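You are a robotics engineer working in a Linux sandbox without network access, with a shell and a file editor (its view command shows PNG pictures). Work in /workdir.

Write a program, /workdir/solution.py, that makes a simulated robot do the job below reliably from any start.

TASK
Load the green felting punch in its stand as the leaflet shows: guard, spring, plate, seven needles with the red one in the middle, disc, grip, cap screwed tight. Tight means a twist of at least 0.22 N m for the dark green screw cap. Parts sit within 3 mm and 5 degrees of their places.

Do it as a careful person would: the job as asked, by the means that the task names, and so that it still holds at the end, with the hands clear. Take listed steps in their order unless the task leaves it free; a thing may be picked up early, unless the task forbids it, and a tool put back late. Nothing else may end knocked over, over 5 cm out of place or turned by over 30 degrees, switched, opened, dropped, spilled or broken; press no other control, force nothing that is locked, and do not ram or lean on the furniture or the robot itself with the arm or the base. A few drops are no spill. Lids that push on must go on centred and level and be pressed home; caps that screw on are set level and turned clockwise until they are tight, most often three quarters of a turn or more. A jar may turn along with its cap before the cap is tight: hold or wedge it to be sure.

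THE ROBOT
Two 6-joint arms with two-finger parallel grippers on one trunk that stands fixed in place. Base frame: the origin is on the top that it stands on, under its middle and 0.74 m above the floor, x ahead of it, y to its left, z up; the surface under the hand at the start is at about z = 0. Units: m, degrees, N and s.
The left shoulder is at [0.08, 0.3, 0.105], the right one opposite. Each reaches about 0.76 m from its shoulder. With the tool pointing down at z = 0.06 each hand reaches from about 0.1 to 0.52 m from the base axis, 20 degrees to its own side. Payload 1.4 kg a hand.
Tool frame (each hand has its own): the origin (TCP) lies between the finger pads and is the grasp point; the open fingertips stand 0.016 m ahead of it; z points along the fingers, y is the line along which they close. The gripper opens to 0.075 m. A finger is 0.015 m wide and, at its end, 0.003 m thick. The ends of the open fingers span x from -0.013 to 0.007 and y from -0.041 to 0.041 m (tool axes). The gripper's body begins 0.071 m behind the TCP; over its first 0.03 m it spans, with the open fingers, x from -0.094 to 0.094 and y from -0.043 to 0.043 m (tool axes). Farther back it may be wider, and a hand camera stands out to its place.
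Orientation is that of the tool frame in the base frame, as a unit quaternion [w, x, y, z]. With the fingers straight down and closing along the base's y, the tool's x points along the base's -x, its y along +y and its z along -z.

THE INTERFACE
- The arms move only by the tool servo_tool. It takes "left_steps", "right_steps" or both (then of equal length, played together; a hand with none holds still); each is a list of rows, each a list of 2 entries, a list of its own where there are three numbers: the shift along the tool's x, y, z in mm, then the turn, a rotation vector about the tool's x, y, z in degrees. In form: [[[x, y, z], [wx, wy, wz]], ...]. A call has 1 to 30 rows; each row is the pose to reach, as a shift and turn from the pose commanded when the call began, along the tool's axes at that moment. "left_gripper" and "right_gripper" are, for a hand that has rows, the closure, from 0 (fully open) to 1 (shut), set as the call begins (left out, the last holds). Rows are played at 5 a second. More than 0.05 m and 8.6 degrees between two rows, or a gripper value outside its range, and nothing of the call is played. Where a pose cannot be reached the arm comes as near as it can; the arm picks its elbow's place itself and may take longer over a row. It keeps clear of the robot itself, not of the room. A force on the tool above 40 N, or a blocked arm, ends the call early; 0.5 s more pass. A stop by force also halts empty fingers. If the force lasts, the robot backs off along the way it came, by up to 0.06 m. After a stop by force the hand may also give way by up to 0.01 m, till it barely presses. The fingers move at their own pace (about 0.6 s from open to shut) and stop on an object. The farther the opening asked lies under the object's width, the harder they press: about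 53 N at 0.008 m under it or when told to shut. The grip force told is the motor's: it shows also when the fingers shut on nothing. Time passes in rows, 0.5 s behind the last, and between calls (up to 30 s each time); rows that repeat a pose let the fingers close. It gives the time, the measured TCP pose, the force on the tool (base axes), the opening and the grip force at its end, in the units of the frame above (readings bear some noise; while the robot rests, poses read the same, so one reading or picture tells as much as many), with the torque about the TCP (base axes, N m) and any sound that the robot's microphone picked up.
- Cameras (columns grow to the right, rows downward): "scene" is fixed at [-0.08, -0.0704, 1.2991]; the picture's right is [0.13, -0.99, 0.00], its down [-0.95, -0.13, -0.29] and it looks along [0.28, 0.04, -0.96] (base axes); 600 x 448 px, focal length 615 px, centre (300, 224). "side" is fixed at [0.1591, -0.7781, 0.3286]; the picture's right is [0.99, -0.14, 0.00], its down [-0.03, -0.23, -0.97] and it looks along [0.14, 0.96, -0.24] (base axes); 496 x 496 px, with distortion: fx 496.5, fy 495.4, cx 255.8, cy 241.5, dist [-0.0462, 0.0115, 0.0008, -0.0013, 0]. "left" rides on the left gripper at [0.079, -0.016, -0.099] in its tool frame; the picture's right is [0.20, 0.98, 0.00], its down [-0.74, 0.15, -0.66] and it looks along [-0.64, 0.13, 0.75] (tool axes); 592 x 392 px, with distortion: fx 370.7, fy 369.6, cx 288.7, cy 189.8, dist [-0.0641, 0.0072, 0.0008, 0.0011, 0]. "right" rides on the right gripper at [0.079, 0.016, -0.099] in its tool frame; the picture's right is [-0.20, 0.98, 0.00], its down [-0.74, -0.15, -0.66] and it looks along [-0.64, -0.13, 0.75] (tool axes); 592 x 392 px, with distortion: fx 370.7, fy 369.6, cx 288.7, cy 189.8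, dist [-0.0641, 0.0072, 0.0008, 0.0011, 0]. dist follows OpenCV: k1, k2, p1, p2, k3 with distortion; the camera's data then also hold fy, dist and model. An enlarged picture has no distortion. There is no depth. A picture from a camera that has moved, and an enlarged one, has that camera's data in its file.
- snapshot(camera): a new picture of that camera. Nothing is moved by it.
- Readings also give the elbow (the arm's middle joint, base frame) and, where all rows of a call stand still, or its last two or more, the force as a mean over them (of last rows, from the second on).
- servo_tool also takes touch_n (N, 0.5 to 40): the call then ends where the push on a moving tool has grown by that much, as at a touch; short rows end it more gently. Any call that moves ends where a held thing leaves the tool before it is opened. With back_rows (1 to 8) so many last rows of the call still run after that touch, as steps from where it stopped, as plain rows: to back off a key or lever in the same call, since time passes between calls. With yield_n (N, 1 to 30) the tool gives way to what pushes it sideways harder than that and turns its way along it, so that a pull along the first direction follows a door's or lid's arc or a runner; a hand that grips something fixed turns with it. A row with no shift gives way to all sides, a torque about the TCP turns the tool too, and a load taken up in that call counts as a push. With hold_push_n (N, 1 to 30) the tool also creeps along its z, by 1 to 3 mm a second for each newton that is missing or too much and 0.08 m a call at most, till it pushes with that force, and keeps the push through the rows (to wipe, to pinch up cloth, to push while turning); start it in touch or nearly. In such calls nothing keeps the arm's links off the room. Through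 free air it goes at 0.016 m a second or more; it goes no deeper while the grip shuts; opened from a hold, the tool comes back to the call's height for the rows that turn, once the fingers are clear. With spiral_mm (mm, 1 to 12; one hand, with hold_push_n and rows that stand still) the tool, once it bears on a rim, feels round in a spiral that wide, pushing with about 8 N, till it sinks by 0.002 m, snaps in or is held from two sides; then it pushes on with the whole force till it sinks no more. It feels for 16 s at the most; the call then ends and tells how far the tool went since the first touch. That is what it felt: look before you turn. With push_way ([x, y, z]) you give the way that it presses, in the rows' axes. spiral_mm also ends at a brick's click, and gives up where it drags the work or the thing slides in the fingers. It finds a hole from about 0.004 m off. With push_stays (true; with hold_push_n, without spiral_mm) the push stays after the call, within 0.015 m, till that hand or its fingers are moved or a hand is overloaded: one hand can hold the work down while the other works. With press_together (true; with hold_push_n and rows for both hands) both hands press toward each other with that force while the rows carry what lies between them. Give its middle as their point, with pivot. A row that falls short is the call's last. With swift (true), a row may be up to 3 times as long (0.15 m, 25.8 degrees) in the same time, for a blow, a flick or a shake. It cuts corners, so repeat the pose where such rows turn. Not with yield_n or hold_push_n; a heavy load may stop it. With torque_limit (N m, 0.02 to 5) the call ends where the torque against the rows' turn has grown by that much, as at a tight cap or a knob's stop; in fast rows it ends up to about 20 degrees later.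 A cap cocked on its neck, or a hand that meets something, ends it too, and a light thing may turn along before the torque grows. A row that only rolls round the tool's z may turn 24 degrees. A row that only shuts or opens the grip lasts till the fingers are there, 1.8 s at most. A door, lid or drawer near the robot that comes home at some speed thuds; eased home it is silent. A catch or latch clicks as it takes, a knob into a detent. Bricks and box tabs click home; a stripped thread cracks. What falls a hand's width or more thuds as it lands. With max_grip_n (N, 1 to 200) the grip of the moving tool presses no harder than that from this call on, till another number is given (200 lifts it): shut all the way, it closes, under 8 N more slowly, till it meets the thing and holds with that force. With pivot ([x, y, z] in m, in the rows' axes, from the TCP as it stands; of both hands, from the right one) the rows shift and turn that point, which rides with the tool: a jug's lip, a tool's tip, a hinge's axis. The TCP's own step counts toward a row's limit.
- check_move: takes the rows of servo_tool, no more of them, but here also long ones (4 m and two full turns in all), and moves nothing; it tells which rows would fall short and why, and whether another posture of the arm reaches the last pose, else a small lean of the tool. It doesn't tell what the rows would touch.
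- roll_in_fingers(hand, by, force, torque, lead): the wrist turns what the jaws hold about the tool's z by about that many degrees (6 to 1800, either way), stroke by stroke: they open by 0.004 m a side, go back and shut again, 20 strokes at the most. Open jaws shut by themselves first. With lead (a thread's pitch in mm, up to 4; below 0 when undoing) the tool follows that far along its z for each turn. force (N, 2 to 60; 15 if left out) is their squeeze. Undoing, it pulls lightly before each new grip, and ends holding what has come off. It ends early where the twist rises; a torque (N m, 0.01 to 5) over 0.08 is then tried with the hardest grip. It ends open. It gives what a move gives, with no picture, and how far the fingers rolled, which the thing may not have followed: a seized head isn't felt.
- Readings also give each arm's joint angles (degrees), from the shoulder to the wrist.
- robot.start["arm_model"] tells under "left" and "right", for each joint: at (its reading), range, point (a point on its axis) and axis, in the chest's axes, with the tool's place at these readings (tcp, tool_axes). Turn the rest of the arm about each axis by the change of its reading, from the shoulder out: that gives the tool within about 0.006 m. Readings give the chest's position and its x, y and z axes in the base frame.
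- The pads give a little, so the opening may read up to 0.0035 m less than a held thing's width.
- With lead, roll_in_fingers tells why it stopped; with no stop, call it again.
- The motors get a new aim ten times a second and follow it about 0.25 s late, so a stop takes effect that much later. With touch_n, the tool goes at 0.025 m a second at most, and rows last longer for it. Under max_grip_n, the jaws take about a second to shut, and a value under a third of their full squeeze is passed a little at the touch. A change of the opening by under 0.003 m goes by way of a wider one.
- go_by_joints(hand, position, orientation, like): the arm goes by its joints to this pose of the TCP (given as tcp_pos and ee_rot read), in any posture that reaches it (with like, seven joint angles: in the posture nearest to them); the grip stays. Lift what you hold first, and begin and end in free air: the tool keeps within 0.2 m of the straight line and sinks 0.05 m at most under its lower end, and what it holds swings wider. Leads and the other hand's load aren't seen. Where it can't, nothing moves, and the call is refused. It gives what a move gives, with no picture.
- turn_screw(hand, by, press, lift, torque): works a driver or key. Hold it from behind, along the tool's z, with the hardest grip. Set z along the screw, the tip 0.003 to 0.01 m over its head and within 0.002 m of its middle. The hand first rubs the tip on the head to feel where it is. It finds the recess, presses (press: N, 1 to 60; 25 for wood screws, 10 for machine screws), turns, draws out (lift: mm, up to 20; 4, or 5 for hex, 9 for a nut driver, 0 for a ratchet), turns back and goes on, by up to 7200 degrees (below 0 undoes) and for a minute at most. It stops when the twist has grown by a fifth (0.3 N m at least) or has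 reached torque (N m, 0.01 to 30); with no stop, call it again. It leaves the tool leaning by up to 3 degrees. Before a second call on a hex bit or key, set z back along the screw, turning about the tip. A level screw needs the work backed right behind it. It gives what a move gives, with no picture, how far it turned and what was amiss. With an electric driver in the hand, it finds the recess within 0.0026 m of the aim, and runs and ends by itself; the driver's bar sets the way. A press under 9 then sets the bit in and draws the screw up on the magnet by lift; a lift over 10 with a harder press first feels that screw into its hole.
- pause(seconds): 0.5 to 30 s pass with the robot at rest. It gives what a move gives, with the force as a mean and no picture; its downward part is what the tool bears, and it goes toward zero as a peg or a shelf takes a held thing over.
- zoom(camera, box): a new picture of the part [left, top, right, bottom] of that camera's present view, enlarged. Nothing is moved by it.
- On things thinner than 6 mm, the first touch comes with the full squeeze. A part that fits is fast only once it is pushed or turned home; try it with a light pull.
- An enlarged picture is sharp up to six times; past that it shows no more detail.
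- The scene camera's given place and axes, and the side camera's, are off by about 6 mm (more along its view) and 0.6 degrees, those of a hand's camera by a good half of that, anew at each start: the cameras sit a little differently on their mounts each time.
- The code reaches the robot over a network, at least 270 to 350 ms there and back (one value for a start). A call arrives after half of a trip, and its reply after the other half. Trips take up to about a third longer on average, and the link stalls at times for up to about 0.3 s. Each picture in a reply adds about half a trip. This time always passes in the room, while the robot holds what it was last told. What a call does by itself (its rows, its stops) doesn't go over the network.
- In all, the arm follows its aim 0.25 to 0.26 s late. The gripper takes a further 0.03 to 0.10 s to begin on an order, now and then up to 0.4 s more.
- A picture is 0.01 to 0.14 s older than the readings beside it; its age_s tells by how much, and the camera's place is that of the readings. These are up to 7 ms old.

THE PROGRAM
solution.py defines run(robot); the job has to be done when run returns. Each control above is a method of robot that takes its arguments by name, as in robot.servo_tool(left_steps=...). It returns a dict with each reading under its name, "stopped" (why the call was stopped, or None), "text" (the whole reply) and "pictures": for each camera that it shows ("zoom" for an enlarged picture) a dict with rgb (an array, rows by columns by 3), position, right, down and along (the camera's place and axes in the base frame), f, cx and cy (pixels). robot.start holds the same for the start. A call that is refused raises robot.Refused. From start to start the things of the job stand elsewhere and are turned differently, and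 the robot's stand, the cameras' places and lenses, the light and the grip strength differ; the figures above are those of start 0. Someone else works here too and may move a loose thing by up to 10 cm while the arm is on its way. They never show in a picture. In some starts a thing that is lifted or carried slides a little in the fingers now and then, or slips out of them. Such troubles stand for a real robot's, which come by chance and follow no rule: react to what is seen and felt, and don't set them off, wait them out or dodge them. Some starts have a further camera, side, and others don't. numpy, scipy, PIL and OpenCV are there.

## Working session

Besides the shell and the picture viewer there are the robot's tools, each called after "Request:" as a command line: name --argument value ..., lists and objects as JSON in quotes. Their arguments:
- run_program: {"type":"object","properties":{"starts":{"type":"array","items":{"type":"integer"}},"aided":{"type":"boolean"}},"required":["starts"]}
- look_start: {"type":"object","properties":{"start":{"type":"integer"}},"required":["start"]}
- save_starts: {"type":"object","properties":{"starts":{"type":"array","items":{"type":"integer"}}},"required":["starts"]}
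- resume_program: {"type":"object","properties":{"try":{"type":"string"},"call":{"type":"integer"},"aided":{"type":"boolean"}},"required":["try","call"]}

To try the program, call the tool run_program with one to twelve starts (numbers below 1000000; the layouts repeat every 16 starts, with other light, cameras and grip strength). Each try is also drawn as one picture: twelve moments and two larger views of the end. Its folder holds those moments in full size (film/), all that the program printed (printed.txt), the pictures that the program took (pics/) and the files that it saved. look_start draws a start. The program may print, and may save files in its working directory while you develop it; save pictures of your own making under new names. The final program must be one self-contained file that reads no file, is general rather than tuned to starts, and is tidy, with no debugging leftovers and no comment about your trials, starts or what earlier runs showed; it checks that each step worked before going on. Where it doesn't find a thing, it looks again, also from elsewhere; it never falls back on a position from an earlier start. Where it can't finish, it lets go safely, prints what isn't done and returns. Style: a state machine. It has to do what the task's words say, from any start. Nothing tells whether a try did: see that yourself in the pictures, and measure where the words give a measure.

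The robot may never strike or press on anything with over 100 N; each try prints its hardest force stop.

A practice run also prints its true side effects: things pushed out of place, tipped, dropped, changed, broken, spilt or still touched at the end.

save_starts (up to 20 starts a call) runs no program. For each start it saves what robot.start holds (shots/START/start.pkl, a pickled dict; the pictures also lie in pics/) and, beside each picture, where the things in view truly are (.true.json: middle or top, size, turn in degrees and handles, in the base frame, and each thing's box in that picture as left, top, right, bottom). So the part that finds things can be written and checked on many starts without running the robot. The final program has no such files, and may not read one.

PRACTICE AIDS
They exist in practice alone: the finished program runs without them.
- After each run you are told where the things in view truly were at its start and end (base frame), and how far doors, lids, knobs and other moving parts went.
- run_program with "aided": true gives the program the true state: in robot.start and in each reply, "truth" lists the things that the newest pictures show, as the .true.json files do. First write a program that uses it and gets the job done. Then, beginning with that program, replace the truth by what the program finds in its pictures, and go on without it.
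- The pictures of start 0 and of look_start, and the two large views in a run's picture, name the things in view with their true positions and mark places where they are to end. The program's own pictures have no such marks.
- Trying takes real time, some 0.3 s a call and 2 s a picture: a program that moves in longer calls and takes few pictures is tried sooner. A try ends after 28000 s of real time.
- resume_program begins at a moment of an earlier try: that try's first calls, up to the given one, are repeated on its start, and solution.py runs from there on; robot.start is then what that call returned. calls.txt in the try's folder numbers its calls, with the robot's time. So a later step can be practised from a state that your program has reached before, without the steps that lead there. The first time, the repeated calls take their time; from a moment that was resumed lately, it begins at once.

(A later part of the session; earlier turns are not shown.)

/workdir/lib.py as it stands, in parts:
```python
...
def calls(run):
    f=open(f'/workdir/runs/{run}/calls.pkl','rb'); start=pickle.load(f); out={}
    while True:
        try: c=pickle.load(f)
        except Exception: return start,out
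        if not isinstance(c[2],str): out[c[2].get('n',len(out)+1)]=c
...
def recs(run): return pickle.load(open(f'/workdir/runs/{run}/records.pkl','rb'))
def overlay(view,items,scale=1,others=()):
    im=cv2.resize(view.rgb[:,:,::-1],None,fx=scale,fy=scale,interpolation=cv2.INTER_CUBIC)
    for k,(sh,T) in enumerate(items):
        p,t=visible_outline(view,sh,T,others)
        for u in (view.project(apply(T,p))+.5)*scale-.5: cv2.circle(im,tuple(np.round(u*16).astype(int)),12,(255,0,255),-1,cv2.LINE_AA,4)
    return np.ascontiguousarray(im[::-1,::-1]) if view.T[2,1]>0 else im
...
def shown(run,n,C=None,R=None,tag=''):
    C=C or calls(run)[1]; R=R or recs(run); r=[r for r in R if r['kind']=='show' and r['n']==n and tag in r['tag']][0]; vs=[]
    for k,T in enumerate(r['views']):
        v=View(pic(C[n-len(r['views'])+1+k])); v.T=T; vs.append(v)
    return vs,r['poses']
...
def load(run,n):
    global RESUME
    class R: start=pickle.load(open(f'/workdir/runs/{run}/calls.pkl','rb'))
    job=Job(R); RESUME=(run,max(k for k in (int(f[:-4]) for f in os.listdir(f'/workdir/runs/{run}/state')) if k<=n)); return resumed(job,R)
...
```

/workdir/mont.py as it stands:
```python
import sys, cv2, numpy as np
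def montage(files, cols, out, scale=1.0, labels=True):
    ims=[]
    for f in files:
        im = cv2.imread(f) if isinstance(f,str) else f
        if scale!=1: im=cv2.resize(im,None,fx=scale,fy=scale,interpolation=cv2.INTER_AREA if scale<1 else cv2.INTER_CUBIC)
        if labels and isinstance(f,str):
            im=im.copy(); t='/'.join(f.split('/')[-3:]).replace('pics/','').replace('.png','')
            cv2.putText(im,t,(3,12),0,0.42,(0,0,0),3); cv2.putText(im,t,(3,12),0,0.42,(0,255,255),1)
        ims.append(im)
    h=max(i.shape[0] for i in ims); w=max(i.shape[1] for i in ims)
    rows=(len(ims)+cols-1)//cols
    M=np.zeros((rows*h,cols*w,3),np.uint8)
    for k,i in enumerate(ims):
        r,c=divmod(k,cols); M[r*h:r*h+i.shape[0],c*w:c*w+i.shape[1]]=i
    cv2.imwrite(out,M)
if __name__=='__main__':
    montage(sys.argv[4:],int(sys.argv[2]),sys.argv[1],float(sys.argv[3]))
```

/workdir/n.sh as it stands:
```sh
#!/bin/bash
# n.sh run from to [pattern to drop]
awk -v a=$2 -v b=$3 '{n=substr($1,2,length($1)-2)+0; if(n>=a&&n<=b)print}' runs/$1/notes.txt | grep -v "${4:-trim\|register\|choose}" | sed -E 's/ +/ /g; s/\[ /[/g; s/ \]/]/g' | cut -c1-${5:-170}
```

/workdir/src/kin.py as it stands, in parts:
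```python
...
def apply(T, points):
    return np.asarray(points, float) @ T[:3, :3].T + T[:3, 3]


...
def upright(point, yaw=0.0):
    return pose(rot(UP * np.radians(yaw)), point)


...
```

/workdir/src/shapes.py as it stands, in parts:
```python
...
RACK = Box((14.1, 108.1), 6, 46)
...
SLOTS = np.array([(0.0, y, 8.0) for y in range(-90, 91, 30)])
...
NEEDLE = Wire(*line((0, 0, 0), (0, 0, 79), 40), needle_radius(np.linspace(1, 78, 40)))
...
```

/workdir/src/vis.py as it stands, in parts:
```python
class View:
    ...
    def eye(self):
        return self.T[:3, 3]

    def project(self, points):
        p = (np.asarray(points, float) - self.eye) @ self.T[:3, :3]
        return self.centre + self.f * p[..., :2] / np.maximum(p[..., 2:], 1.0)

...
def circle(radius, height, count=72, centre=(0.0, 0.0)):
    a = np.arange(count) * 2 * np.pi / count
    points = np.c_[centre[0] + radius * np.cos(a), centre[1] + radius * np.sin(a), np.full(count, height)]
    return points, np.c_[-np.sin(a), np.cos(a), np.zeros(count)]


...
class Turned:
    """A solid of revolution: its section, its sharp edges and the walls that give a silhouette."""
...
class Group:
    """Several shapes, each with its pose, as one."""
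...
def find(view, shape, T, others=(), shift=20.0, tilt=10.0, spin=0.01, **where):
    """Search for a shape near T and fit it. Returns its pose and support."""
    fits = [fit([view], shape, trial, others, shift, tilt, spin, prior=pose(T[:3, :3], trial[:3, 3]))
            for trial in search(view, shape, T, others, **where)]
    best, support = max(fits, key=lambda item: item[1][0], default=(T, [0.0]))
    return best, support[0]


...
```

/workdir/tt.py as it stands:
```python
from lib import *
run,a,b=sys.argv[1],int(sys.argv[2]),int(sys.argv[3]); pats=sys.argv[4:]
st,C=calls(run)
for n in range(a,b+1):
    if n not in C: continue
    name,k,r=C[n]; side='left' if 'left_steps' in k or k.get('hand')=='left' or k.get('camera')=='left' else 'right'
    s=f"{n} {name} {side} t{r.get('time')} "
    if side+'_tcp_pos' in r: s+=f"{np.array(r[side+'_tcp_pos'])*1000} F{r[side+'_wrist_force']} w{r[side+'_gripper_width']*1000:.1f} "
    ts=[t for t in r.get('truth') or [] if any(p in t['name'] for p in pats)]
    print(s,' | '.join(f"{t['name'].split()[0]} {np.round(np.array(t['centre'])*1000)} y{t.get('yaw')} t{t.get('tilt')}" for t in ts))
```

```bash
cd /workdir && ./n.sh 019_start35 214 222 | tail -7; ./n.sh 019_start46 194 202 | tail -7; ./n.sh 019_start35 80 122 | grep "needle\|grasp"; python3 tt.py 019_start35 84 100 rack topped | sed -E 's/ +/ /g' | awk -F'|' '{print $1 "|" $2 "|" $3 "|" $NF}' | cut -c1-220; cat > t.py <<'E'
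from lib import *
run='019_start35'; st,C=calls(run); R=recs(run); ims=[]
for x in [x for x in R if x['kind']=='show' and x['tag']=='rack'][1:5]:
    vs,P=shown(run,x['n'],C,R,'rack'); v=vs[0]; u=v.project(apply(P[0],SLOTS[0]+[0,12,45])); im=cv2.getRectSubPix(np.ascontiguousarray(v.rgb[:,:,::-1]),(160,160),tuple(map(float,u)))[::-1,::-1]; ims.append(cv2.resize(im,None,fx=2.5,fy=2.5,interpolation=cv2.INTER_CUBIC))
cv2.imwrite('v/m.png',np.hstack(ims))
E
python3 t.py
```

```text
[217] rack left [-7.83 0.35 3.38] 0.83 0.0 0.74
[219] at grasp [0.45 0.3 -0.24] [-0.05 -0.03 -0.11]
[220] gripped 0.0
[220] TROUBLE draw the jaws have not got hold of the needle 6
[220] STATE recover needle 6 t 327.8
[220] real 409.7 cpu 18.01
[196] rack left [-3.04 0.3 6.34] 0.21 0.0 0.67
[199] at grasp [-0.17 -0.23 0.24] [0.18 -0.32 1.09]
[200] gripped 0.0
[200] TROUBLE draw the jaws have not got hold of the needle 6
[200] STATE recover needle 6 t 287.5
[200] real 333.84 cpu 18.35
[88] at grasp [-0.09 0.05 -0.59] [0.05 -0.2 0.25]
[99] at grasp [-0.99 0.4 -1.09] [0.02 0.03 0.]
[110] at grasp [-0.19 0.04 -1.88] [0.08 0.2 -0.16]
[121] at grasp [-0.71 -0.05 -1.2] [0.28 -0.09 -0.05]
84 servo_tool left t117.9 [329. 38.7 113.4] F[0.3, 0.1, 3.5] w13.6 red [334. 100. 47.] y-2.0 t1 | yellow [334. 70. 47.] y-2.0 t1 | yellow [333. 40. 47.] y-2.0 t1 | beech [333. 130. 23.] y-92.0 t0
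85 servo_tool left t120.5 [329.7 38.7 98.4] F[-0.2, 1.1, 2.7] w13.6 red [334. 100. 47.] y-2.0 t1 | yellow [334. 70. 47.] y-2.0 t1 | yellow [333. 40. 47.] y-2.0 t1 | beech [333. 130. 23.] y-92.0 t0
86 servo_tool left t121.8 [329.3 39.7 94. ] F[1.9, -1.7, 1.0] w13.6 red [334. 100. 47.] y-2.0 t1 | yellow [334. 70. 47.] y-2.0 t1 | yellow [333. 40. 47.] y-2.0 t1 | beech [333. 130. 23.] y-92.0 t0
87 servo_tool left t123.1 [329.5 40.1 101.5] F[-1.0, 0.4, 1.9] w13.6 red [334. 100. 47.] y-2.0 t1 | yellow [334. 70. 47.] y-2.0 t1 | yellow [333. 40. 47.] y-2.0 t1 | beech [333. 130. 23.] y-92.0 t0
88 servo_tool left t124.4 [329.9 39.8 97. ] F[-1.7, 1.8, 0.3] w13.6 red [334. 100. 47.] y-2.0 t1 | yellow [334. 70. 47.] y-2.0 t1 | yellow [333. 40. 47.] y-2.0 t1 | beech [333. 130. 23.] y-92.0 t0
89 servo_tool left t125.8 [329.5 39.4 97.3] F[0.5, -0.8, 1.1] w0.9 red [335. 100. 47.] y-2.0 t1 | yellow [334. 70. 47.] y-2.0 t1 | yellow [334. 40. 48.] y-43.0 t0 | beech [333. 130. 23.] y-92.0 t0
90 servo_tool left t127.1 [329.5 39.4 97.3] F[0.6, -0.2, 0.3] w0.9 red [335. 100. 47.] y-2.0 t1 | yellow [334. 70. 47.] y-2.0 t1 | yellow [334. 40. 48.] y-42.0 t0 | beech [333. 130. 23.] y-92.0 t0
91 servo_tool left t129.3 [327.1 41.6 103.3] F[-0.8, 0.6, -5.3] w0.9 red [334. 101. 51.] y-5.0 t3 | yellow [331. 71. 52.] y-5.0 t3 | yellow [329. 41. 53.] y-42.0 t2 | beech [333. 131. 27.] y-95.0 t2
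92 zoom left tNone yellow [332. 71. 52.] y-6.0 t3 | yellow [329. 41. 53.] y-42.0 t2 | yellow [347. 220. 49.] y-6.0 t3 | beech [335. 130. 26.] y-96.0 t2
93 servo_tool left t131.8 [326.7 42.7 97.5] F[1.7, -1.8, 7.7] w0.9 yellow [333. 73. 48.] y-9.0 t2 | yellow [329. 43. 48.] y-42.0 t1 | yellow [356. 221. 48.] y-9.0 t2 | beech [339. 132. 23.] y-99.0 t1
94 servo_tool left t133.1 [326.2 42.2 95.3] F[-0.8, 0.8, -0.8] w9.6 yellow [331. 73. 48.] y-9.0 t1 | yellow [329. 43. 48.] y-41.0 t0 | yellow [356. 221. 48.] y-9.0 t1 | beech [339. 132. 23.] y-99.0 t0
95 servo_tool left t135.6 [326. 42.8 130.4] F[0.3, -0.3, -3.7] w9.6 yellow [331. 73. 48.] y-9.0 t1 | yellow [329. 43. 48.] y-41.0 t0 | yellow [356. 221. 48.] y-9.0 t1 | beech [339. 132. 23.] y-99.0 t0
96 servo_tool left t136.8 [326. 43. 130.] F[0.3, -0.4, -0.3] w13.6 yellow [331. 73. 48.] y-9.0 t1 | yellow [329. 43. 48.] y-41.0 t0 | yellow [356. 221. 48.] y-9.0 t1 | beech [339. 132. 23.] y-99.0 t0
97 zoom left tNone red [336. 103. 48.] y-9.0 t1 | yellow [331. 73. 48.] y-9.0 t1 | yellow [329. 43. 48.] y-41.0 t0 | beech [339. 132. 23.] y-99.0 t0
98 servo_tool left t139.7 [325.4 41.9 111.4] F[4.5, -4.2, 2.5] w13.6 red [336. 103. 48.] y-9.0 t1 | yellow [331. 73. 48.] y-9.0 t1 | yellow [329. 43. 48.] y-41.0 t0 | beech [339. 132. 23.] y-99.0 t0
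99 servo_tool left t142.4 [325.6 42. 97. ] F[0.2, 0.9, 2.4] w13.6 red [336. 103. 48.] y-9.0 t1 | yellow [331. 73. 48.] y-9.0 t1 | yellow [329. 43. 48.] y-41.0 t0 | beech [339. 132. 23.] y-99.0 t0
100 servo_tool left t143.7 [325.6 42. 97. ] F[-0.2, 0.2, 0.6] w0.9 red [337. 102. 48.] y-9.0 t1 | yellow [333. 73. 48.] y-9.0 t1 | yellow [329. 43. 48.] y-41.0 t0 | beech [340. 132. 23.] y-99.0 t0
```

View /workdir/v/m.png

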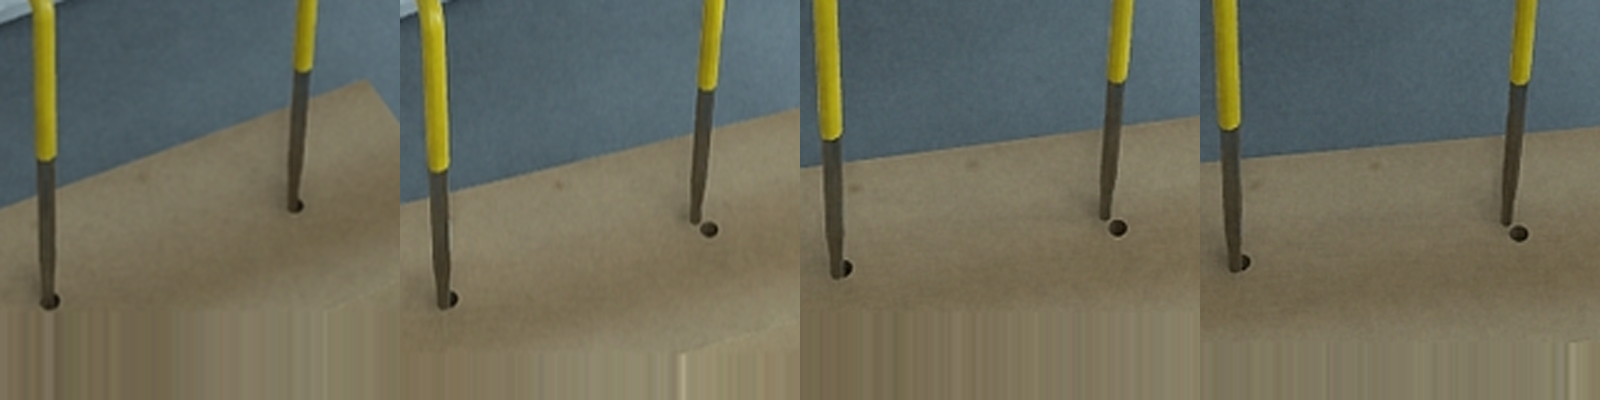

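```bash
cd /workdir && sed -n '/^class Shape/,/^class Group/p' src/vis.py | grep -v '^\s*$' | head -130; cat > t.py <<'E'
from lib import *
HOLE=Turned([(0,37),(1,37),(1,37.5),(0,37.5)],[circle(1.05,38,24)],[])
for run in ['019_start35','019_start46','019_start44','019_start48','017_start59','017_start57','017_start47','019_start39']:
    st,C=calls(run); R=recs(run); A=[];B=[]
    for x in R:
        if x['kind']=='show' and x['tag']=='rack' and C[x['n']-1][0]=='check_move':
            j=load(run,x['n']-1); vs,P=shown(run,x['n'],C,R,'rack'); v=vs[0]
            sh=Group([(RACK,np.eye(4)),*((NEEDLE if k in j.needles else HOLE,upright(s)) for k,s in enumerate(SLOTS))])
            T,s=find(v,sh,j.places['rack'],tilt=.02,spin=3,span=12,depths=range(-9,10,3),spins=(-2,0,2),keep=6)
            A.append(P[0][2,3]); B.append(T[2,3])
    print(run,np.round(A,1),np.round(B,1))
cv2.imwrite('v/m.png',overlay(v,[(sh,T)],2))
E
python3 t.py
```

```text
Traceback (most recent call last):
  File "/workdir/t.py", line 2, in <module>
    HOLE=Turned([(0,37),(1,37),(1,37.5),(0,37.5)],[circle(1.05,38,24)],[])
  File "/workdir/solution.py", line 242, in __init__
    self.walls = join([line(*wall) for wall in walls])
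                 ~~~~^^^^^^^^^^^^^^^^^^^^^^^^^^^^^^^^^
  File "/workdir/solution.py", line 221, in join
    return np.vstack([c[0] for c in curves]), np.vstack([c[1] for c in curves])
           ~~~~~~~~~^^^^^^^^^^^^^^^^^^^^^^^^
ValueError: need at least one array to concatenate
```

View /workdir/v/m.png

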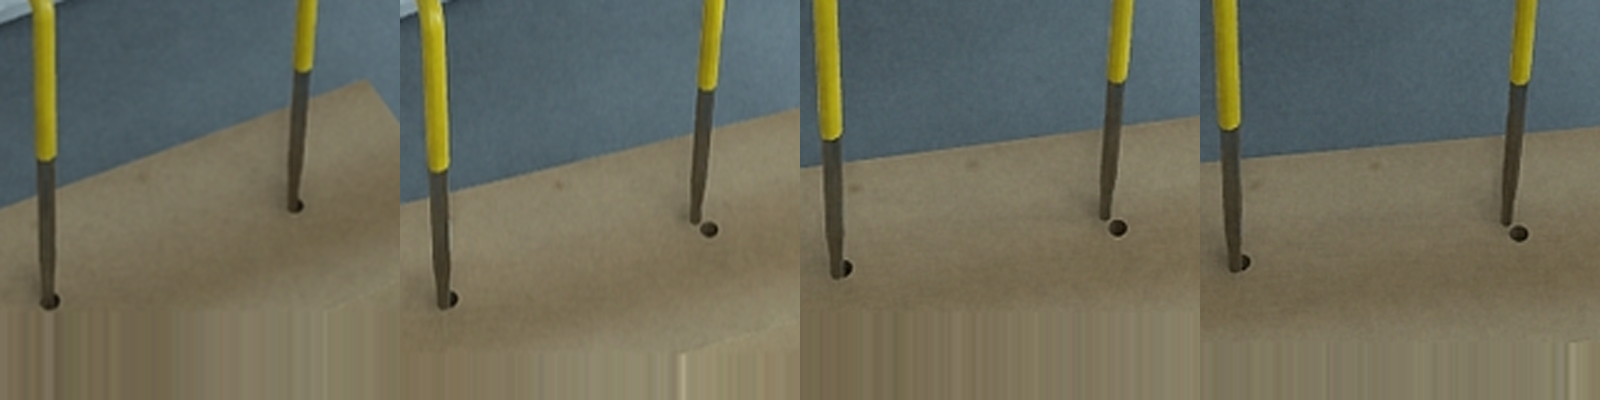

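```bash
cd /workdir && ls && cat mk.sh && wc -l src/*.py && ./mk.sh && cat src/job.py
```

```text
O.pkl
P.pkl
PL.pkl
Q2.pkl
RK.pkl
S.pkl
SC.pkl
__pycache__
a1.py
a10.py
a11.py
a12.py
a13.py
a14.py
a15.py
a16.py
a17.py
a18.py
a19.py
a2.py
a3.py
a4.py
a5.py
a6.py
a7.py
a8.py
a9.py
an_ch.py
an_disc.py
an_off.py
an_pl.py
an_pulse.py
an_pulse2.py
an_q.py
an_q2.py
an_reach.py
an_reg.py
an_scan.py
an_scan2.py
an_scan3.py
dims.py
disc_rows.pkl
ed.py
exp
fake.py
lib.py
mk.sh
mkpl.py
mont.py
n.sh
old
pics
runs
s1.py
s2.py
s3.py
s4.py
s5.py
s6.py
s7.py
s8.py
s9.py
scan.pkl
shots
solution.py
src
start0
t.py
t1.py
t10.py
t11.py
t2.out
t2.py
t3.py
t4.py
t5.py
t6.py
t7.py
t8.py
t9.py
tm.py
tr.sh
tt.py
v
#!/bin/bash
cat src/kin.py src/vis.py src/shapes.py src/arm.py src/scene.py src/job.py "$@" src/dev.py > solution.py && python3 -m py_compile solution.py
   368 src/arm.py
    64 src/dev.py
   786 src/job.py
   156 src/kin.py
   134 src/scene.py
   101 src/shapes.py
   367 src/vis.py
  1976 total


@dataclass(frozen=True)
class Part:
    """A part of the punch. Heights are those of its foot above the table."""

    name: str
    shape: object
    width: float    # between the jaws
    bite: float     # how far the fingertips reach below its top
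    stages: tuple   # heights on its way in, each with how well it has to be centred there, if it is in sight
    seat: float     # where it rests when it is home
    period: float = 0    # the turn after which it looks the same again, if it is not simply round
    hole: int = 0      # its place among the plate's holes
    inside: bool = False    # whether it is held by spreading the fingers in it

    def loose(self, play):
        """The opening at which the jaws stand off it by so much in all."""
        return max(self.width - play, 0) if self.inside else self.width + play

    def fills(self, opening):
        """Whether jaws that press with this opening hold it."""
        low, high = (-6, SPREAD - 0.7) if self.inside else (-4, 2)
        return max(self.width + low, 0.35) < opening < self.width + high

    @property
    def mouth(self):
        return self.stages[0][0]


NEEDLE_STAGES = ((104, 0.9), (91, 1.2), (70, 1.5))
PARTS = {part.name: part for part in (
    Part("guard", GUARD, 14.5, 7.0, ((96, 1.0), (62, 0.6), (48, None)), 20, inside=True),
    Part("spring", SPRING, 32.6, 8.0, ((96, 0.8), (78, 0.9)), 55, period=360),
    Part("plate", PLATE, 39.2, 10.0, ((96, 0.6), (80.5, 1.0)), 80, period=60),
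    Part("red needle", NEEDLE, 2.0, 12.0, NEEDLE_STAGES, 23),
    *(Part(f"needle {hole}", NEEDLE, 2.0, 12.0, NEEDLE_STAGES, 23, hole=hole) for hole in range(1, 7)),
    Part("disc", DISC, 32.8, 8.0, ((108.5, 0.45), (102.5, 0.6)), 102),
    Part("grip", GRIP, 50.4, 13.0, ((120, 1.0), (96, 0.5), (84, 1.0), (61, 1.2)), 60),
    Part("cap", CAP, 49.0, 24.0, ((121, 1.2), (108, 0.8), (96, 0.7), (89, 1.0)), 89, period=22.5))}
FINGERTIP = np.array([[5.0, 0.0, 16.7], [-5.8, 0.0, 16.1]])
SLANTS = [(lean, 0) for lean in range(5, 46, 5)]
AWKWARD_SLANTS = list(itertools.product(range(-40, 0, 5), range(-12, 13, 6)))
CRUISE = 58.0
CAP_BITE = 24.0
PITCH = 3.0
TRIAL_LIFT = 24.0
NEEDLE_LIFT = 88.0
SPREAD = 5.0
SQUEEZE = 25.0
NEEDLE_PINCH = 1.0
TIGHT = 0.48
CAP_HOME = 80.0
FREE_TURN = 960.0
RETRIES = 5


def grasp_pose(top, bite, heading, lean, roll=0):
    """The tool pose whose fingertips reach by bite below the top of an upright part, centred on its axis."""
    axes = hand_axes(heading, lean)
    patch = FINGERTIP.mean(0) - np.array([0.17, 0, 0.47]) * bite
    T = pose(axes, np.r_[(top - axes @ patch)[:2], top[2] - bite - (FINGERTIP @ axes[2]).min()])
    return moved(T, np.r_[0, 0, 0, np.cross(axes[:, 1], UP) * np.radians(roll)], top - UP * bite) if roll else T


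def drawn_up(T, height):
    """A tool pose lifted by a height in the plane of its jaws."""
    way = UP - T[:3, 1] * T[2, 1]
    return shifted(T, way / way[2] * height)


def balls_round(shape, T):
    count = int(shape.high / max(2 * shape.radius, 10)) + 1
    centres = line((0, 0, 0), (0, 0, shape.high), count)[0]
    return np.c_[apply(T, centres), np.full(count, np.hypot(shape.radius, shape.high / count / 2))]


class Job:
    """The state machine. Each state is a method that returns the name of the next."""

    def __init__(self, robot):
        self.rig = Rig(robot)
        self.state = "prepare"
        self.places = {}
        self.fitted = {}
        self.bare = self.needles = None
        self.tried = collections.defaultdict(list)
        self.arm = self.held = self.turn = self.caught = self.stroke = None
        self.troubles = collections.Counter()
        self.offered = self.released = False
        self.turned = 0.0
        self.tight = False

    @property
    def part(self):
        return next((part for part in PARTS.values() if part.name not in self.fitted), None)

    @property
    def source(self):
        """The thing on the table that is needed next."""
        if "barrel" not in self.places:
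            return "barrel"
        return "rack" if self.part.shape is NEEDLE else self.part.name

    @property
    def hopeless(self):
        return self.troubles[len(self.fitted)] > RETRIES

    def blocks(self, without=None):
        """The obstacles on the table."""
        mast = upright(np.mean([arm.errors[6:9] for arm in self.rig.arms], 0) * [1, 1, 0])
        blocks = [Block(mast, (0, 0), 48, 45), Block(mast, (0, 0), 38, 115),
                  Block(shifted(mast, [-70, 0, 0]), (65, 0), 26, 900)]
        if without is None:
            blocks.append(Block(np.eye(4), (2000, 2000), 0, CRUISE - 20))
        for name, T in self.places.items():
            if name == "barrel":
                blocks += [Block(T, (41, 61), 0, 12), Block(T, (37, 44), 0, 56)]
                blocks += [Block(T, (0, 0), 26, self.stack().high)] if without != name else []
            elif name == "rack":
                blocks += [Block(T, (26, 112), 0, 8), Block(T, (16, 110), 0, 46)]
                blocks += [Block(T, (2, 90), 3, 88)] if without != name else []
            elif name == "leaflet":
                blocks.append(Block(T @ pose(rot([0, 0.42, 0]), [0, 0, 0]) @ upright([30, 0, 0]), (30, 212), 0, 300))
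            elif name != without:
                blocks.append(Block(T, (0, 0), PARTS[name].shape.radius, PARTS[name].shape.high))
        return blocks

    def stack(self):
        """What shows of the stand and the punch, in the barrel's frame."""
        shown = {"plate": PLATE, "disc": DISC, "grip": GRIP, "cap": PLAIN_CAP}
        parts = [(shown[name], T) for name, T in self.fitted.items() if name in shown]
        return Group([(STAND, np.eye(4)), (BARREL, np.eye(4)), *parts])

    def screens(self, without):
        """The shapes that may hide a thing from a camera, with their poses."""
        shapes = {"barrel": self.stack(), "rack": RACK, "cap": CAP, "plate": PLATE}
        return [*((Jaws(arm.opening), arm.tool()) for arm in self.rig.arms),
                *((shapes[name], T) for name, T in self.places.items() if name in shapes and name != without)]

    def park(self):
        for arm in self.rig.arms:
            self.rig.travel(arm, arm.rest, self.blocks())

    def prepare(self):
        """Place each hand's camera on its hand by the sight of the open fingers."""
        for arm in self.rig.arms:
            view = self.rig.look(arm, arm.tool()[:3, 3], 40)
            view.T = arm.told_mount
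            T, support = find(view, Jaws(arm.opening), np.eye(4), tilt=0.35, spin=0.35, span=12, depths=range(-9, 10, 3))
            note("mount", arm.side, T[:3, 3], support); show("mount", [view], [(Jaws(arm.opening), T)])  #dev
            arm.mount = inv(T) @ arm.told_mount
            self.rig.travel(arm, arm.rest, [Block(np.eye(4), (2000, 2000), 0, 90)])
        return "survey"

    def vacant(self, point):
        """Whether nothing that is known stands at a point of the table."""
        balls = np.array([[*point, 0.0]])
        behind = "leaflet" in self.places and oblong(*apply(inv(self.places["leaflet"]), point)[:2] - [300, 0], (300, 260))
        return (not behind and all(block.clearance(balls) > 8 for block in self.blocks("table"))
                and all(np.linalg.norm(point[:2] - arm.kin.base) > 60 for arm in self.rig.arms))

    def spot(self, overview, tiles, close_up):
        """Note the places of the things not yet placed that one camera's views show."""
        for name in ("leaflet", "barrel", "rack", "grip", "cap", "plate", "disc", "guard", "spring"):
            if name in self.places or name in self.fitted:
                continue
            if name == "leaflet":
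                T = find_leaflet(overview)
            elif name == "rack":
                T = find_rack(overview)
                T = T if T is None else find_standing(close_up(T, 130), (RACK, RACK_FOOT), T, range(-6, 7, 2))
            else:
                T = find_round(name, tiles, self.vacant)
            if name == "barrel" and T is not None:
                T = find_standing(close_up(T, 90), (STAND, STAND_FOOT, BARREL), T, range(-90, 90, 4))
            if T is not None:
                self.places[name] = T

    def survey(self):
        """Find the things on the table with the scene camera, the arms out of its way."""
        self.park()
        zoom = functools.partial(self.rig.zoom, "scene", camera_pose(self.rig.lenses["scene"]))
        self.places = {name: T for name, T in self.places.items() if name == "barrel"}
        self.needles = None
        tiles = [zoom([x, y, 0], 165) for x in (60, 330) for y in (-220, 30, 280)]
        overview = zoom([250, 30, 0], 450)
        self.spot(overview, tiles, lambda T, radius: zoom(apply(T, UP * 40), radius))
        self.bare = bare_spots(overview)
        return "calibrate" if "barrel" in self.places else "search"

    def search(self):
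        """Look over the table with the hands' cameras for what the scene camera has not shown."""
        rig, wanted = self.rig, self.source
        blocks = [*self.blocks(), Block(np.eye(4), (2000, 2000), 0, 100)]
        for x, y in itertools.product((20, 180, 340), (-240, -80, 80, 240)):
            arm, target = rig.arms[y < 0], np.array([x, y, 0.0])
            with contextlib.suppress(Trouble):
                other = rig.other(arm)
                rig.travel(arm, rig.vantage(arm, [target], lambda b, e, d: abs(e - 68) / 10 + abs(d - 340) / 40,
                                            blocks, rig.bulk(other, other.rest), extent=60), blocks)
                rig.grip(arm, 75)
                view = rig.look(arm, target, 1000)
                self.spot(view, [view], lambda T, radius: view)
                show("search", [view])  #dev
            if wanted in self.places:
                return "calibrate"
        raise Trouble(f"the {wanted} is nowhere to be seen")

    def calibrate(self):
        """Learn each arm's errors by looking at the barrel from several sides."""
        rig, barrel = self.rig, self.places["barrel"]
        target = apply(barrel, [0, 0, 78])
        for arm in (arm for arm in rig.arms if len(arm.sightings) < 4):
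            radial = bearing(target[:2] - arm.kin.base)
            for swerve, slope, far in ((0, 44, 250), (0, 52, 170), (-35, 36, 190), (0, 28, 240), (35, 40, 180)):
                first = not arm.sightings
                q = rig.vantage(arm, [target], lambda b, e, d: abs(b - radial - swerve) / 20 + abs(e - slope) / 10 + abs(d - far) / 40,
                                self.blocks(), rig.bulk(rig.other(arm)), berth=30 if first else 18)
                rig.travel(arm, q, self.blocks())
                view = rig.look(arm, target, 85 if first else 45)
                T, support = find(view, BARREL, barrel, spin=10, span=60 if first else 20, tilts=(-6, 0, 6) if first else (0,),
                                  spins=(-7, 0, 7) if first else (0,), depths=range(-24, 25, 8) if first else range(-8, 9, 4))
                note("calibrate", arm.side, q, apply(T, [0, 0, 78]) - target, np.degrees(rotvec(T[:3, :3])), support); show("cal", [view], [(BARREL, T)])  #dev
                if support > 0.5:
                    arm.learn(T, barrel, 85, spin=1.0)
            note("errors", arm.side, arm.errors, arm.misfit(arm.errors)[10:].reshape(-1, 6).std(0))  #dev
            if len(arm.sightings) < 4:
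                raise Trouble(f"the {arm.side} camera does not find the barrel")
            rig.travel(arm, arm.rest, self.blocks())
        return "choose"

    def choose(self):
        if self.part is None:
            return "tighten"
        if self.source not in self.places:
            return "search"
        if self.part.shape is not NEEDLE:
            return "pick"
        return "read_rack" if self.needles is None else "draw"

    def plan_place(self, arm, part, held):
        """The room that a hand has at best with a held part over the barrel, and the part's turn that gives it."""
        rig, barrel = self.rig, self.places["barrel"]
        other, options = rig.other(arm), []
        bulk, blocks = rig.bulk(other, other.rest), self.blocks("barrel")
        straight = bearing(barrel[:2, 3] - arm.kin.base) - bearing(held[1, :2]) + 90 - bearing(barrel[:2, 0])
        turns = straight + np.sign(arm.kin.base[1]) * np.array([0, -15, 15, -30, 30, -45, 45])
        if part.shape is PLATE:
            turns = turns + wrap(30 - turns, 60)
        for rank, turn in enumerate(turns):
            postures = [arm.solve(barrel @ upright(self.aside(part) + UP * height, turn) @ inv(held))
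                        for height in (part.mouth + 20, part.stages[-1][0])]
            room = min(15, *(min(rig.room(arm, q, blocks, part.loose(10), bulk), arm.kin.margin(q)) for q in postures))
            options.append((room - 0.5 * rank, turn))
            if room >= 15:
                break
        return max(options)

    def plan_grasp(self, part, top, lift, blocks, across):
        """The arm and the way (heading, lean, roll) to take a part: one that can also fit it, if there is any."""
        rig, options, best = self.rig, [], (np.inf,)
        for arm, heading, slant in itertools.product(rig.arms, range(-180, 180, 10), SLANTS + AWKWARD_SLANTS):
            reach, (lean, roll) = top[:2] - arm.kin.base, slant
            cost = abs(lean - 20) / 5 if slant in SLANTS else np.inf if part.shape is NEEDLE else 14 + abs(roll) / 4
            cost += abs(wrap(heading - bearing(reach))) / 30 + max(np.linalg.norm(reach) - 330, 0) / 60
            cost += 0 if across is None else max(abs(wrap(heading - across, 180)) - 35, 0) / 10
            cost += sum(3 for side, (h, n, r) in self.tried[part.name]
                        if side == arm.side and abs(wrap(h - heading)) <= 20 and abs(n - lean) <= 5 and r == roll)
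            options.append((cost, arm, (heading, *slant)))
        for cost, arm, way in sorted(options, key=lambda option: option[0]):
            if cost >= best[0]:
                break
            T, other = grasp_pose(top, part.bite, *way), rig.other(arm)
            postures = [arm.solve(drawn_up(T, height)) for height in (0, lift)]
< truncated lines 371-622 >
...views

    def measure(self):
        """See where the held part is. Returns its pose."""
        arm, part, shape = self.arm, self.part, self.part.shape
        if not self.holding():
            raise Trouble(f"the {part.name} has slipped out of the hand")
        guess = arm.tool() @ self.held
        top = apply(guess, [0, 0, shape.high - (part.bite if shape is NEEDLE else 0)])[2]
        views = self.barrel_views(70, top, [(shape, guess)])
        guess = arm.tool() @ self.held
        others = [(self.stack(), self.places["barrel"]), (Jaws(arm.opening if part.inside else part.width), arm.tool())]
        if shape is NEEDLE:
            T, support = find_needle(views, guess, max(2, 106 - guess[2, 3]), shape.high - part.bite - 1)
        else:
            found, pinch = [], apply(guess, UP * (shape.high - part.bite / 2))
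            for swing in np.radians([0, -6, 6, -12, 12, -18, 18]):
                trial = moved(guess, np.r_[0, 0, 0, arm.tool()[:3, 1] * swing], pinch)
                found.append(find_in_pair(views, shape, trial, others, tilt=3, spin=0.01 + part.period, span=8, keep=2))
                if np.mean(found[-1][1]) > 0.62:
                    break
            T, support = max(found, key=lambda item: sum(item[1]))
        note("measure", part.name, "foot", (T - self.goal(0))[:3, 3], "tilt", np.degrees(T[:2, 2]), "change", (T - guess)[:3, 3], np.array(support), arm.opening, true_place(part, self)); show("measure " + part.name, views, [(shape, T), others[0]], others)  #dev
        if min(support) < 0.25:
            raise Trouble(f"the {part.name} is not seen in the hand")
        self.held = inv(arm.tool()) @ T
        if shape is not PLATE:
            self.turn += bearing((inv(guess) @ T)[:2, 0])
        return T

    def centre(self, height, within):
        """Centre the held part over its place, its foot at about a height. Returns the true height."""
        arm, part = self.arm, self.part
        outside = height == part.mouth
        point = UP * min(part.mouth - height, part.shape.high) * (part.shape in (GUARD, SPRING, NEEDLE))
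        turned = np.array([1.3, 1.3, 1.2 if part.shape is PLATE else 12.0])
        for attempt in range(6):
            if attempt or outside:
                self.rig.trim(arm, self.goal(height) @ inv(self.held), apply(self.held, point), 0.8 * within, turned)
            T = self.measure()
            if T[2, 3] > height + 5 and not outside:
                raise Trouble(f"the {part.name} does not go in")
            slack = 1 + 0.25 * max(attempt - 1, 0)
            askew = apart(T, self.goal(0))[1] if part.shape is PLATE else tilt_of(T)
            if np.linalg.norm((apply(T, point) - self.goal(0)[:3, 3])[:2]) < within * slack and askew < 2 * slack:
                return T[2, 3]
            height = height if outside else T[2, 3]
        raise Trouble(f"the {part.name} does not come to the middle")

    def insert(self):
        """Lower the part into its place stage by stage, centring it at each, and let it go."""
        rig, arm, part = self.rig, self.arm, self.part
        self.offered = True
        self.measure()
        rig.line(arm, self.goal(part.mouth + 0.5) @ inv(self.held), pace=3)
        now = part.mouth
        for height, within in part.stages:
            if height < part.mouth:
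                rig.line(arm, raised(arm.tool(), height - now), pace=max(2.0, (now - height) / 8), free=False)
                note("lowered", (arm.tool() @ self.held - self.goal(0))[:3, 3], arm.force)  #dev
            now = self.centre(height, within) if within else (arm.tool() @ self.held)[2, 3]
            if now > height + 5:
                raise Trouble(f"the {part.name} does not go in")
        self.released = True
        self.let_go(max(self.stack().high, now + part.shape.high, part.seat + part.shape.high) + 12)
        return "check"

    def find_released(self, views):
        """The pose of a round part that was let go, home or caught on its way there; None if it does not show."""
        part, screens, found = self.part, self.screens(self.part.name), []
        spins = {SPRING: np.arange(0, 360, 15), CAP: np.arange(0, 22.5, 2.8), PLATE: np.arange(-20, 21, 4)}.get(part.shape, [0])
        snags = np.arange(part.mouth - 4, max(part.seat + 3, 84 - part.shape.high), -2)
        for height in (*snags, part.seat):
            tilts = [np.zeros(3)] if height == part.seat else [np.zeros(3), *circle(0.09, 0, 6)[0]]
            trials = [moved(self.goal(height) @ upright([0, 0, 0], spin), np.r_[0, 0, 0, tilt],
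                            self.goal(height + part.shape.high)[:3, 3]) for tilt in tilts for spin in spins]
            T, support = fit(views, part.shape, best_match(views, part.shape, trials, screens), screens,
                             shift=1, tilt=2, spin=0.01 + part.period)
            found.append((sum(support) / max(np.count_nonzero(support), 1) + 0.2 * (height == part.seat), T))
        note("  hypotheses", np.array([s for s, _ in found]))  #dev
        support, T = max(found, key=lambda item: item[0])
        return T if support > 0.53 else None

    def find_released_needle(self, views):
        """The pose of a needle that was let go, by the paint on its head; None if it does not show."""
        seat, rim = self.goal(self.part.seat), apply(self.places["barrel"], circle(18.6, 105)[0])

        def paint(points):
            return np.array([warmth(view.sample(view.project(apply(seat, points))))
                             - np.median(warmth(view.sample(view.project(rim)))) for view in views])

        lifts = np.arange(1, 52)
        painted = paint(np.outer(NEEDLE.high + lifts, UP)).min(0) > 0.2
        note("  paint", paint(HEAD).max(1), lifts[painted])  #dev
        if paint(HEAD).max(1).mean() > 0.13:
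            return raised(seat, painted.argmin()) if painted[:5].all() else seat
        return raised(seat, lifts[painted].max()) if painted.sum() > 12 else None

    def check(self):
        """See that the part sits in its place. The guard does when it has dropped out of sight."""
        rig, arm, part, barrel = self.rig, self.arm, self.part, self.places["barrel"]
        seat, target = self.goal(part.seat), apply(barrel, UP * 95)
        radial = bearing(target[:2] - arm.kin.base)
        for swerve in (0, -25, 25):
            if swerve:
                q = rig.vantage(arm, [target], lambda b, e, d: abs(b - radial - swerve) / 20 + abs(e - 65) / 6 + d / 80,
                                self.blocks(), rig.bulk(rig.other(arm)))
                rig.travel(arm, q, self.blocks())
            views = self.barrel_views(65, max(part.seat + part.shape.high, 110), [(part.shape, seat)])
            T = self.find_released_needle(views) if part.shape is NEEDLE else self.find_released(views)
            T = seat if T is None and part.shape is GUARD and self.released else T
            show("placed " + part.name, views, [(part.shape, seat if T is None else T)], [(BARREL, barrel)])  #dev
            if T is not None:
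                break
        self.offered = self.released = False
        if T is None:
            raise Trouble(f"the {part.name} is not in the punch")
        note("placed", part.name, (T - self.goal(0))[:3, 3], tilt_of(T), apart(T, seat)[1], true_place(part, self))  #dev
        if T[2, 3] > part.seat + 2.2 or (apart(T, seat)[1] if part.shape is PLATE else tilt_of(T)) > 4:
            self.caught, self.offered = T, True
            return "retake"
        self.fitted[part.name] = upright((inv(barrel) @ seat)[:3, 3], bearing((inv(barrel) @ T)[:2, 0]))
        return "choose"

    def retake(self):
        """Lift a part that has not gone home off the punch again."""
        part, axes = self.part, self.arm.tool()[:3, :3]
        self.troubles[len(self.fitted)] += 1
        if self.hopeless:
            return "clear"
        self.rig.grip(self.arm, part.loose(12))
        way = bearing(axes[:2, 1]) - 90, 180 - tilt_of(axes)
        self.take(part, self.caught, way, part.mouth + 17 - self.caught[2, 3])
        return "carry"

    def plan_strokes(self, top):
        """The arm, lean and headings of the best clockwise stroke round the cap."""
        rig, options, blocks = self.rig, [], self.blocks("barrel")
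        for arm, lean in itertools.product(rig.arms, range(0, 31, 5)):
            other, stroke = rig.other(arm), []
            bulk, radial = rig.bulk(other, other.rest), bearing(top[:2] - arm.kin.base)
            for heading in radial + np.arange(90, -91, -10):
                postures = [arm.solve(grasp_pose(top, bite, heading, lean)) for bite in (CAP_BITE + 5, -18)]
                free = min(rig.room(arm, q, blocks, 65, bulk) for q in postures) > 15
                stroke = [*stroke[-10:], heading] if free else []
                if stroke:
                    options.append((len(stroke) - lean / 10 - abs(np.mean(stroke) - radial) / 100, arm, lean, stroke))
        return max(options, key=lambda option: option[0])[1:]

    def round_cap(self, heading, bite=CAP_BITE):
        """The tool pose round the cap for a heading."""
        top = apply(self.places["barrel"] @ self.fitted["cap"], UP * CAP.high)
        return grasp_pose(top, bite, heading, self.stroke[0])

    def see_cap(self):
        """Measure how far down the cap has got. Returns its pose."""
        barrel = self.places["barrel"]
        views = self.barrel_views(60, 135)
        others = [(GRIP, barrel @ upright(UP * PARTS["grip"].seat)), (Jaws(self.arm.opening), self.arm.tool())]
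        T, support = find_in_pair(views, CAP, barrel @ self.fitted["cap"], others, tilt=3, spin=22.5, span=4, keep=2,
                                  spins=np.arange(0, 22.5, 2.8))
        note("cap", (T - barrel)[:3, 3], tilt_of(T), wrap(bearing(T[:2, 0]), 22.5), np.array(support), true_place(PARTS["cap"], self), [(t["yaw"], t["tilt"]) for t in DEV["last"].get("truth", []) if t["name"] in (NAMES["cap"], NAMES["barrel"])]); show("cap", views, [(CAP, T)], others)  #dev
        if min(support) < 0.25:
            raise Trouble("the cap is not seen on the barrel")
        self.fitted["cap"] = upright(UP * T[2, 3], bearing((inv(barrel) @ T)[:2, 0]))
        return T

    def tighten(self):
        """Bring an open hand round the cap, and the other hand's camera beside it."""
        rig = self.rig
        top = apply(self.places["barrel"] @ self.fitted["cap"], UP * CAP.high)
        self.arm, *self.stroke = self.plan_strokes(top)
        arm, other, headings = self.arm, rig.other(self.arm), self.stroke[1]
        note("strokes", arm.side, self.stroke[0], headings[0], headings[-1])  #dev
        postures = [arm.solve(self.round_cap(heading, bite)) for bite in (-15, CAP_BITE) for heading in headings]
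        bulk = np.vstack([rig.bulk(arm, q) for q in postures])
        watch = rig.vantage(other, [top - UP * 35], lambda b, e, d: abs(e - 22) / 10 + d / 80, self.blocks(), bulk)
        rig.travel(other, watch, self.blocks())
        rig.grip(arm, 65)
        rig.travel(arm, postures[0], self.blocks())
        rig.travel(other, watch, self.blocks())
        self.see_cap()
        rig.line(arm, self.round_cap(headings[0]), pace=5)
        return "screw"

    def screw(self):
        """Turn the cap clockwise by one stroke, near the end of its thread bit by bit until the twist is enough."""
        rig, arm, (_, (first, *_, last)) = self.rig, self.arm, self.stroke
        rig.take_hold(arm)
        rig.trim(arm, self.round_cap(first), np.zeros(3), within=0.8)
        rig.grip(arm, 0, force=SQUEEZE + 5)
        if not PARTS["cap"].fills(arm.opening):
            raise Trouble("the jaws have not got hold of the cap")
        heading, twist = first, 0.0
        while heading > last and twist < TIGHT:
            free_turn = min(FREE_TURN - self.turned, (self.fitted["cap"][2, 3] - CAP_HOME) * 360 / PITCH + heading - first)
            turn = min(max(free_turn, 5), heading - last)
            headings = np.linspace(heading, heading - turn, int(turn / 4) + 2)[1:]
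            heading, self.turned = heading - turn, self.turned + turn
            if stopped := rig.follow(arm, [arm.solve(self.round_cap(h, CAP_BITE + 1 + (first - h) * PITCH / 360))
                                           for h in headings], free=False):
                raise Trouble(f"the {arm.side} arm was stopped: {stopped}")
            twist = arm.moment[2]
            note(" turned", self.turned, heading - bearing(arm.tool()[:2, 1]) + 90, "F", arm.force, "M", arm.moment, arm.opening)  #dev
        self.fitted["cap"] = self.fitted["cap"] @ upright(UP * (heading - first) * PITCH / 360, heading - first)
        rig.grip(arm, 65)
        if twist >= TIGHT or self.turned > FREE_TURN + 720:
            self.tight = twist >= TIGHT
            return "prove"
        rig.follow(arm, [arm.solve(self.round_cap(h)) for h in np.linspace(heading, first, 16)])
        self.see_cap()
        return "screw"

    def prove(self):
        """See that the cap has become tight at the end of its thread, and not by catching on the way."""
        self.rig.line(self.arm, raised(self.arm.tool(), CAP_BITE + 15))
        if self.see_cap()[2, 3] > CAP_HOME + 2.5:
            self.tight = False
            raise Trouble("the cap has not come down")
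        return "clear"

    def holding(self):
        return self.arm is not None and len(self.arm.load) > 0 and self.part.fills(self.arm.opening)

    def recover(self):
        """Lift the hand clear after a trouble; go on with what it still holds, or else look afresh."""
        rig, arm = self.rig, self.arm
        if arm is not None:
            if not self.holding():
                arm.load = arm.load[:0]
                rig.grip(arm, (self.part or PARTS["cap"]).loose(12))
            with contextlib.suppress(Trouble):
                for _ in range(12):
                    if min(block.clearance(arm.hand(arm.tool())) for block in self.blocks()) < 8:
                        rig.line(arm, raised(arm.tool(), 15), pace=4)
        if self.holding():
            stuck = self.troubles[len(self.fitted)] % 2 == 0 and self.part.shape is not NEEDLE
            return "set_down" if stuck or self.hopeless else "carry"
        if self.hopeless or self.tight:
            return "clear"
        return "check" if self.offered else "survey"

    def clear(self):
        self.park()


def run(robot):
    job = Job(robot)
    job = resumed(job, robot)  #dev
    while job.state:
        if checkpoint(job): break  #dev
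        try:
            job.state = getattr(job, job.state)()
        except (Trouble, robot.Refused) as trouble:
            note("TROUBLE", job.state, trouble)  #dev
            job.troubles[len(job.fitted)] += 1
            job.state = "recover" if job.troubles[len(job.fitted)] < RETRIES + 4 else None
    left = [name for name in PARTS if name not in job.fitted] + ["tightening the cap"] * (not job.tight)
    if left:
        print("Not done:", ", ".join(left))
```

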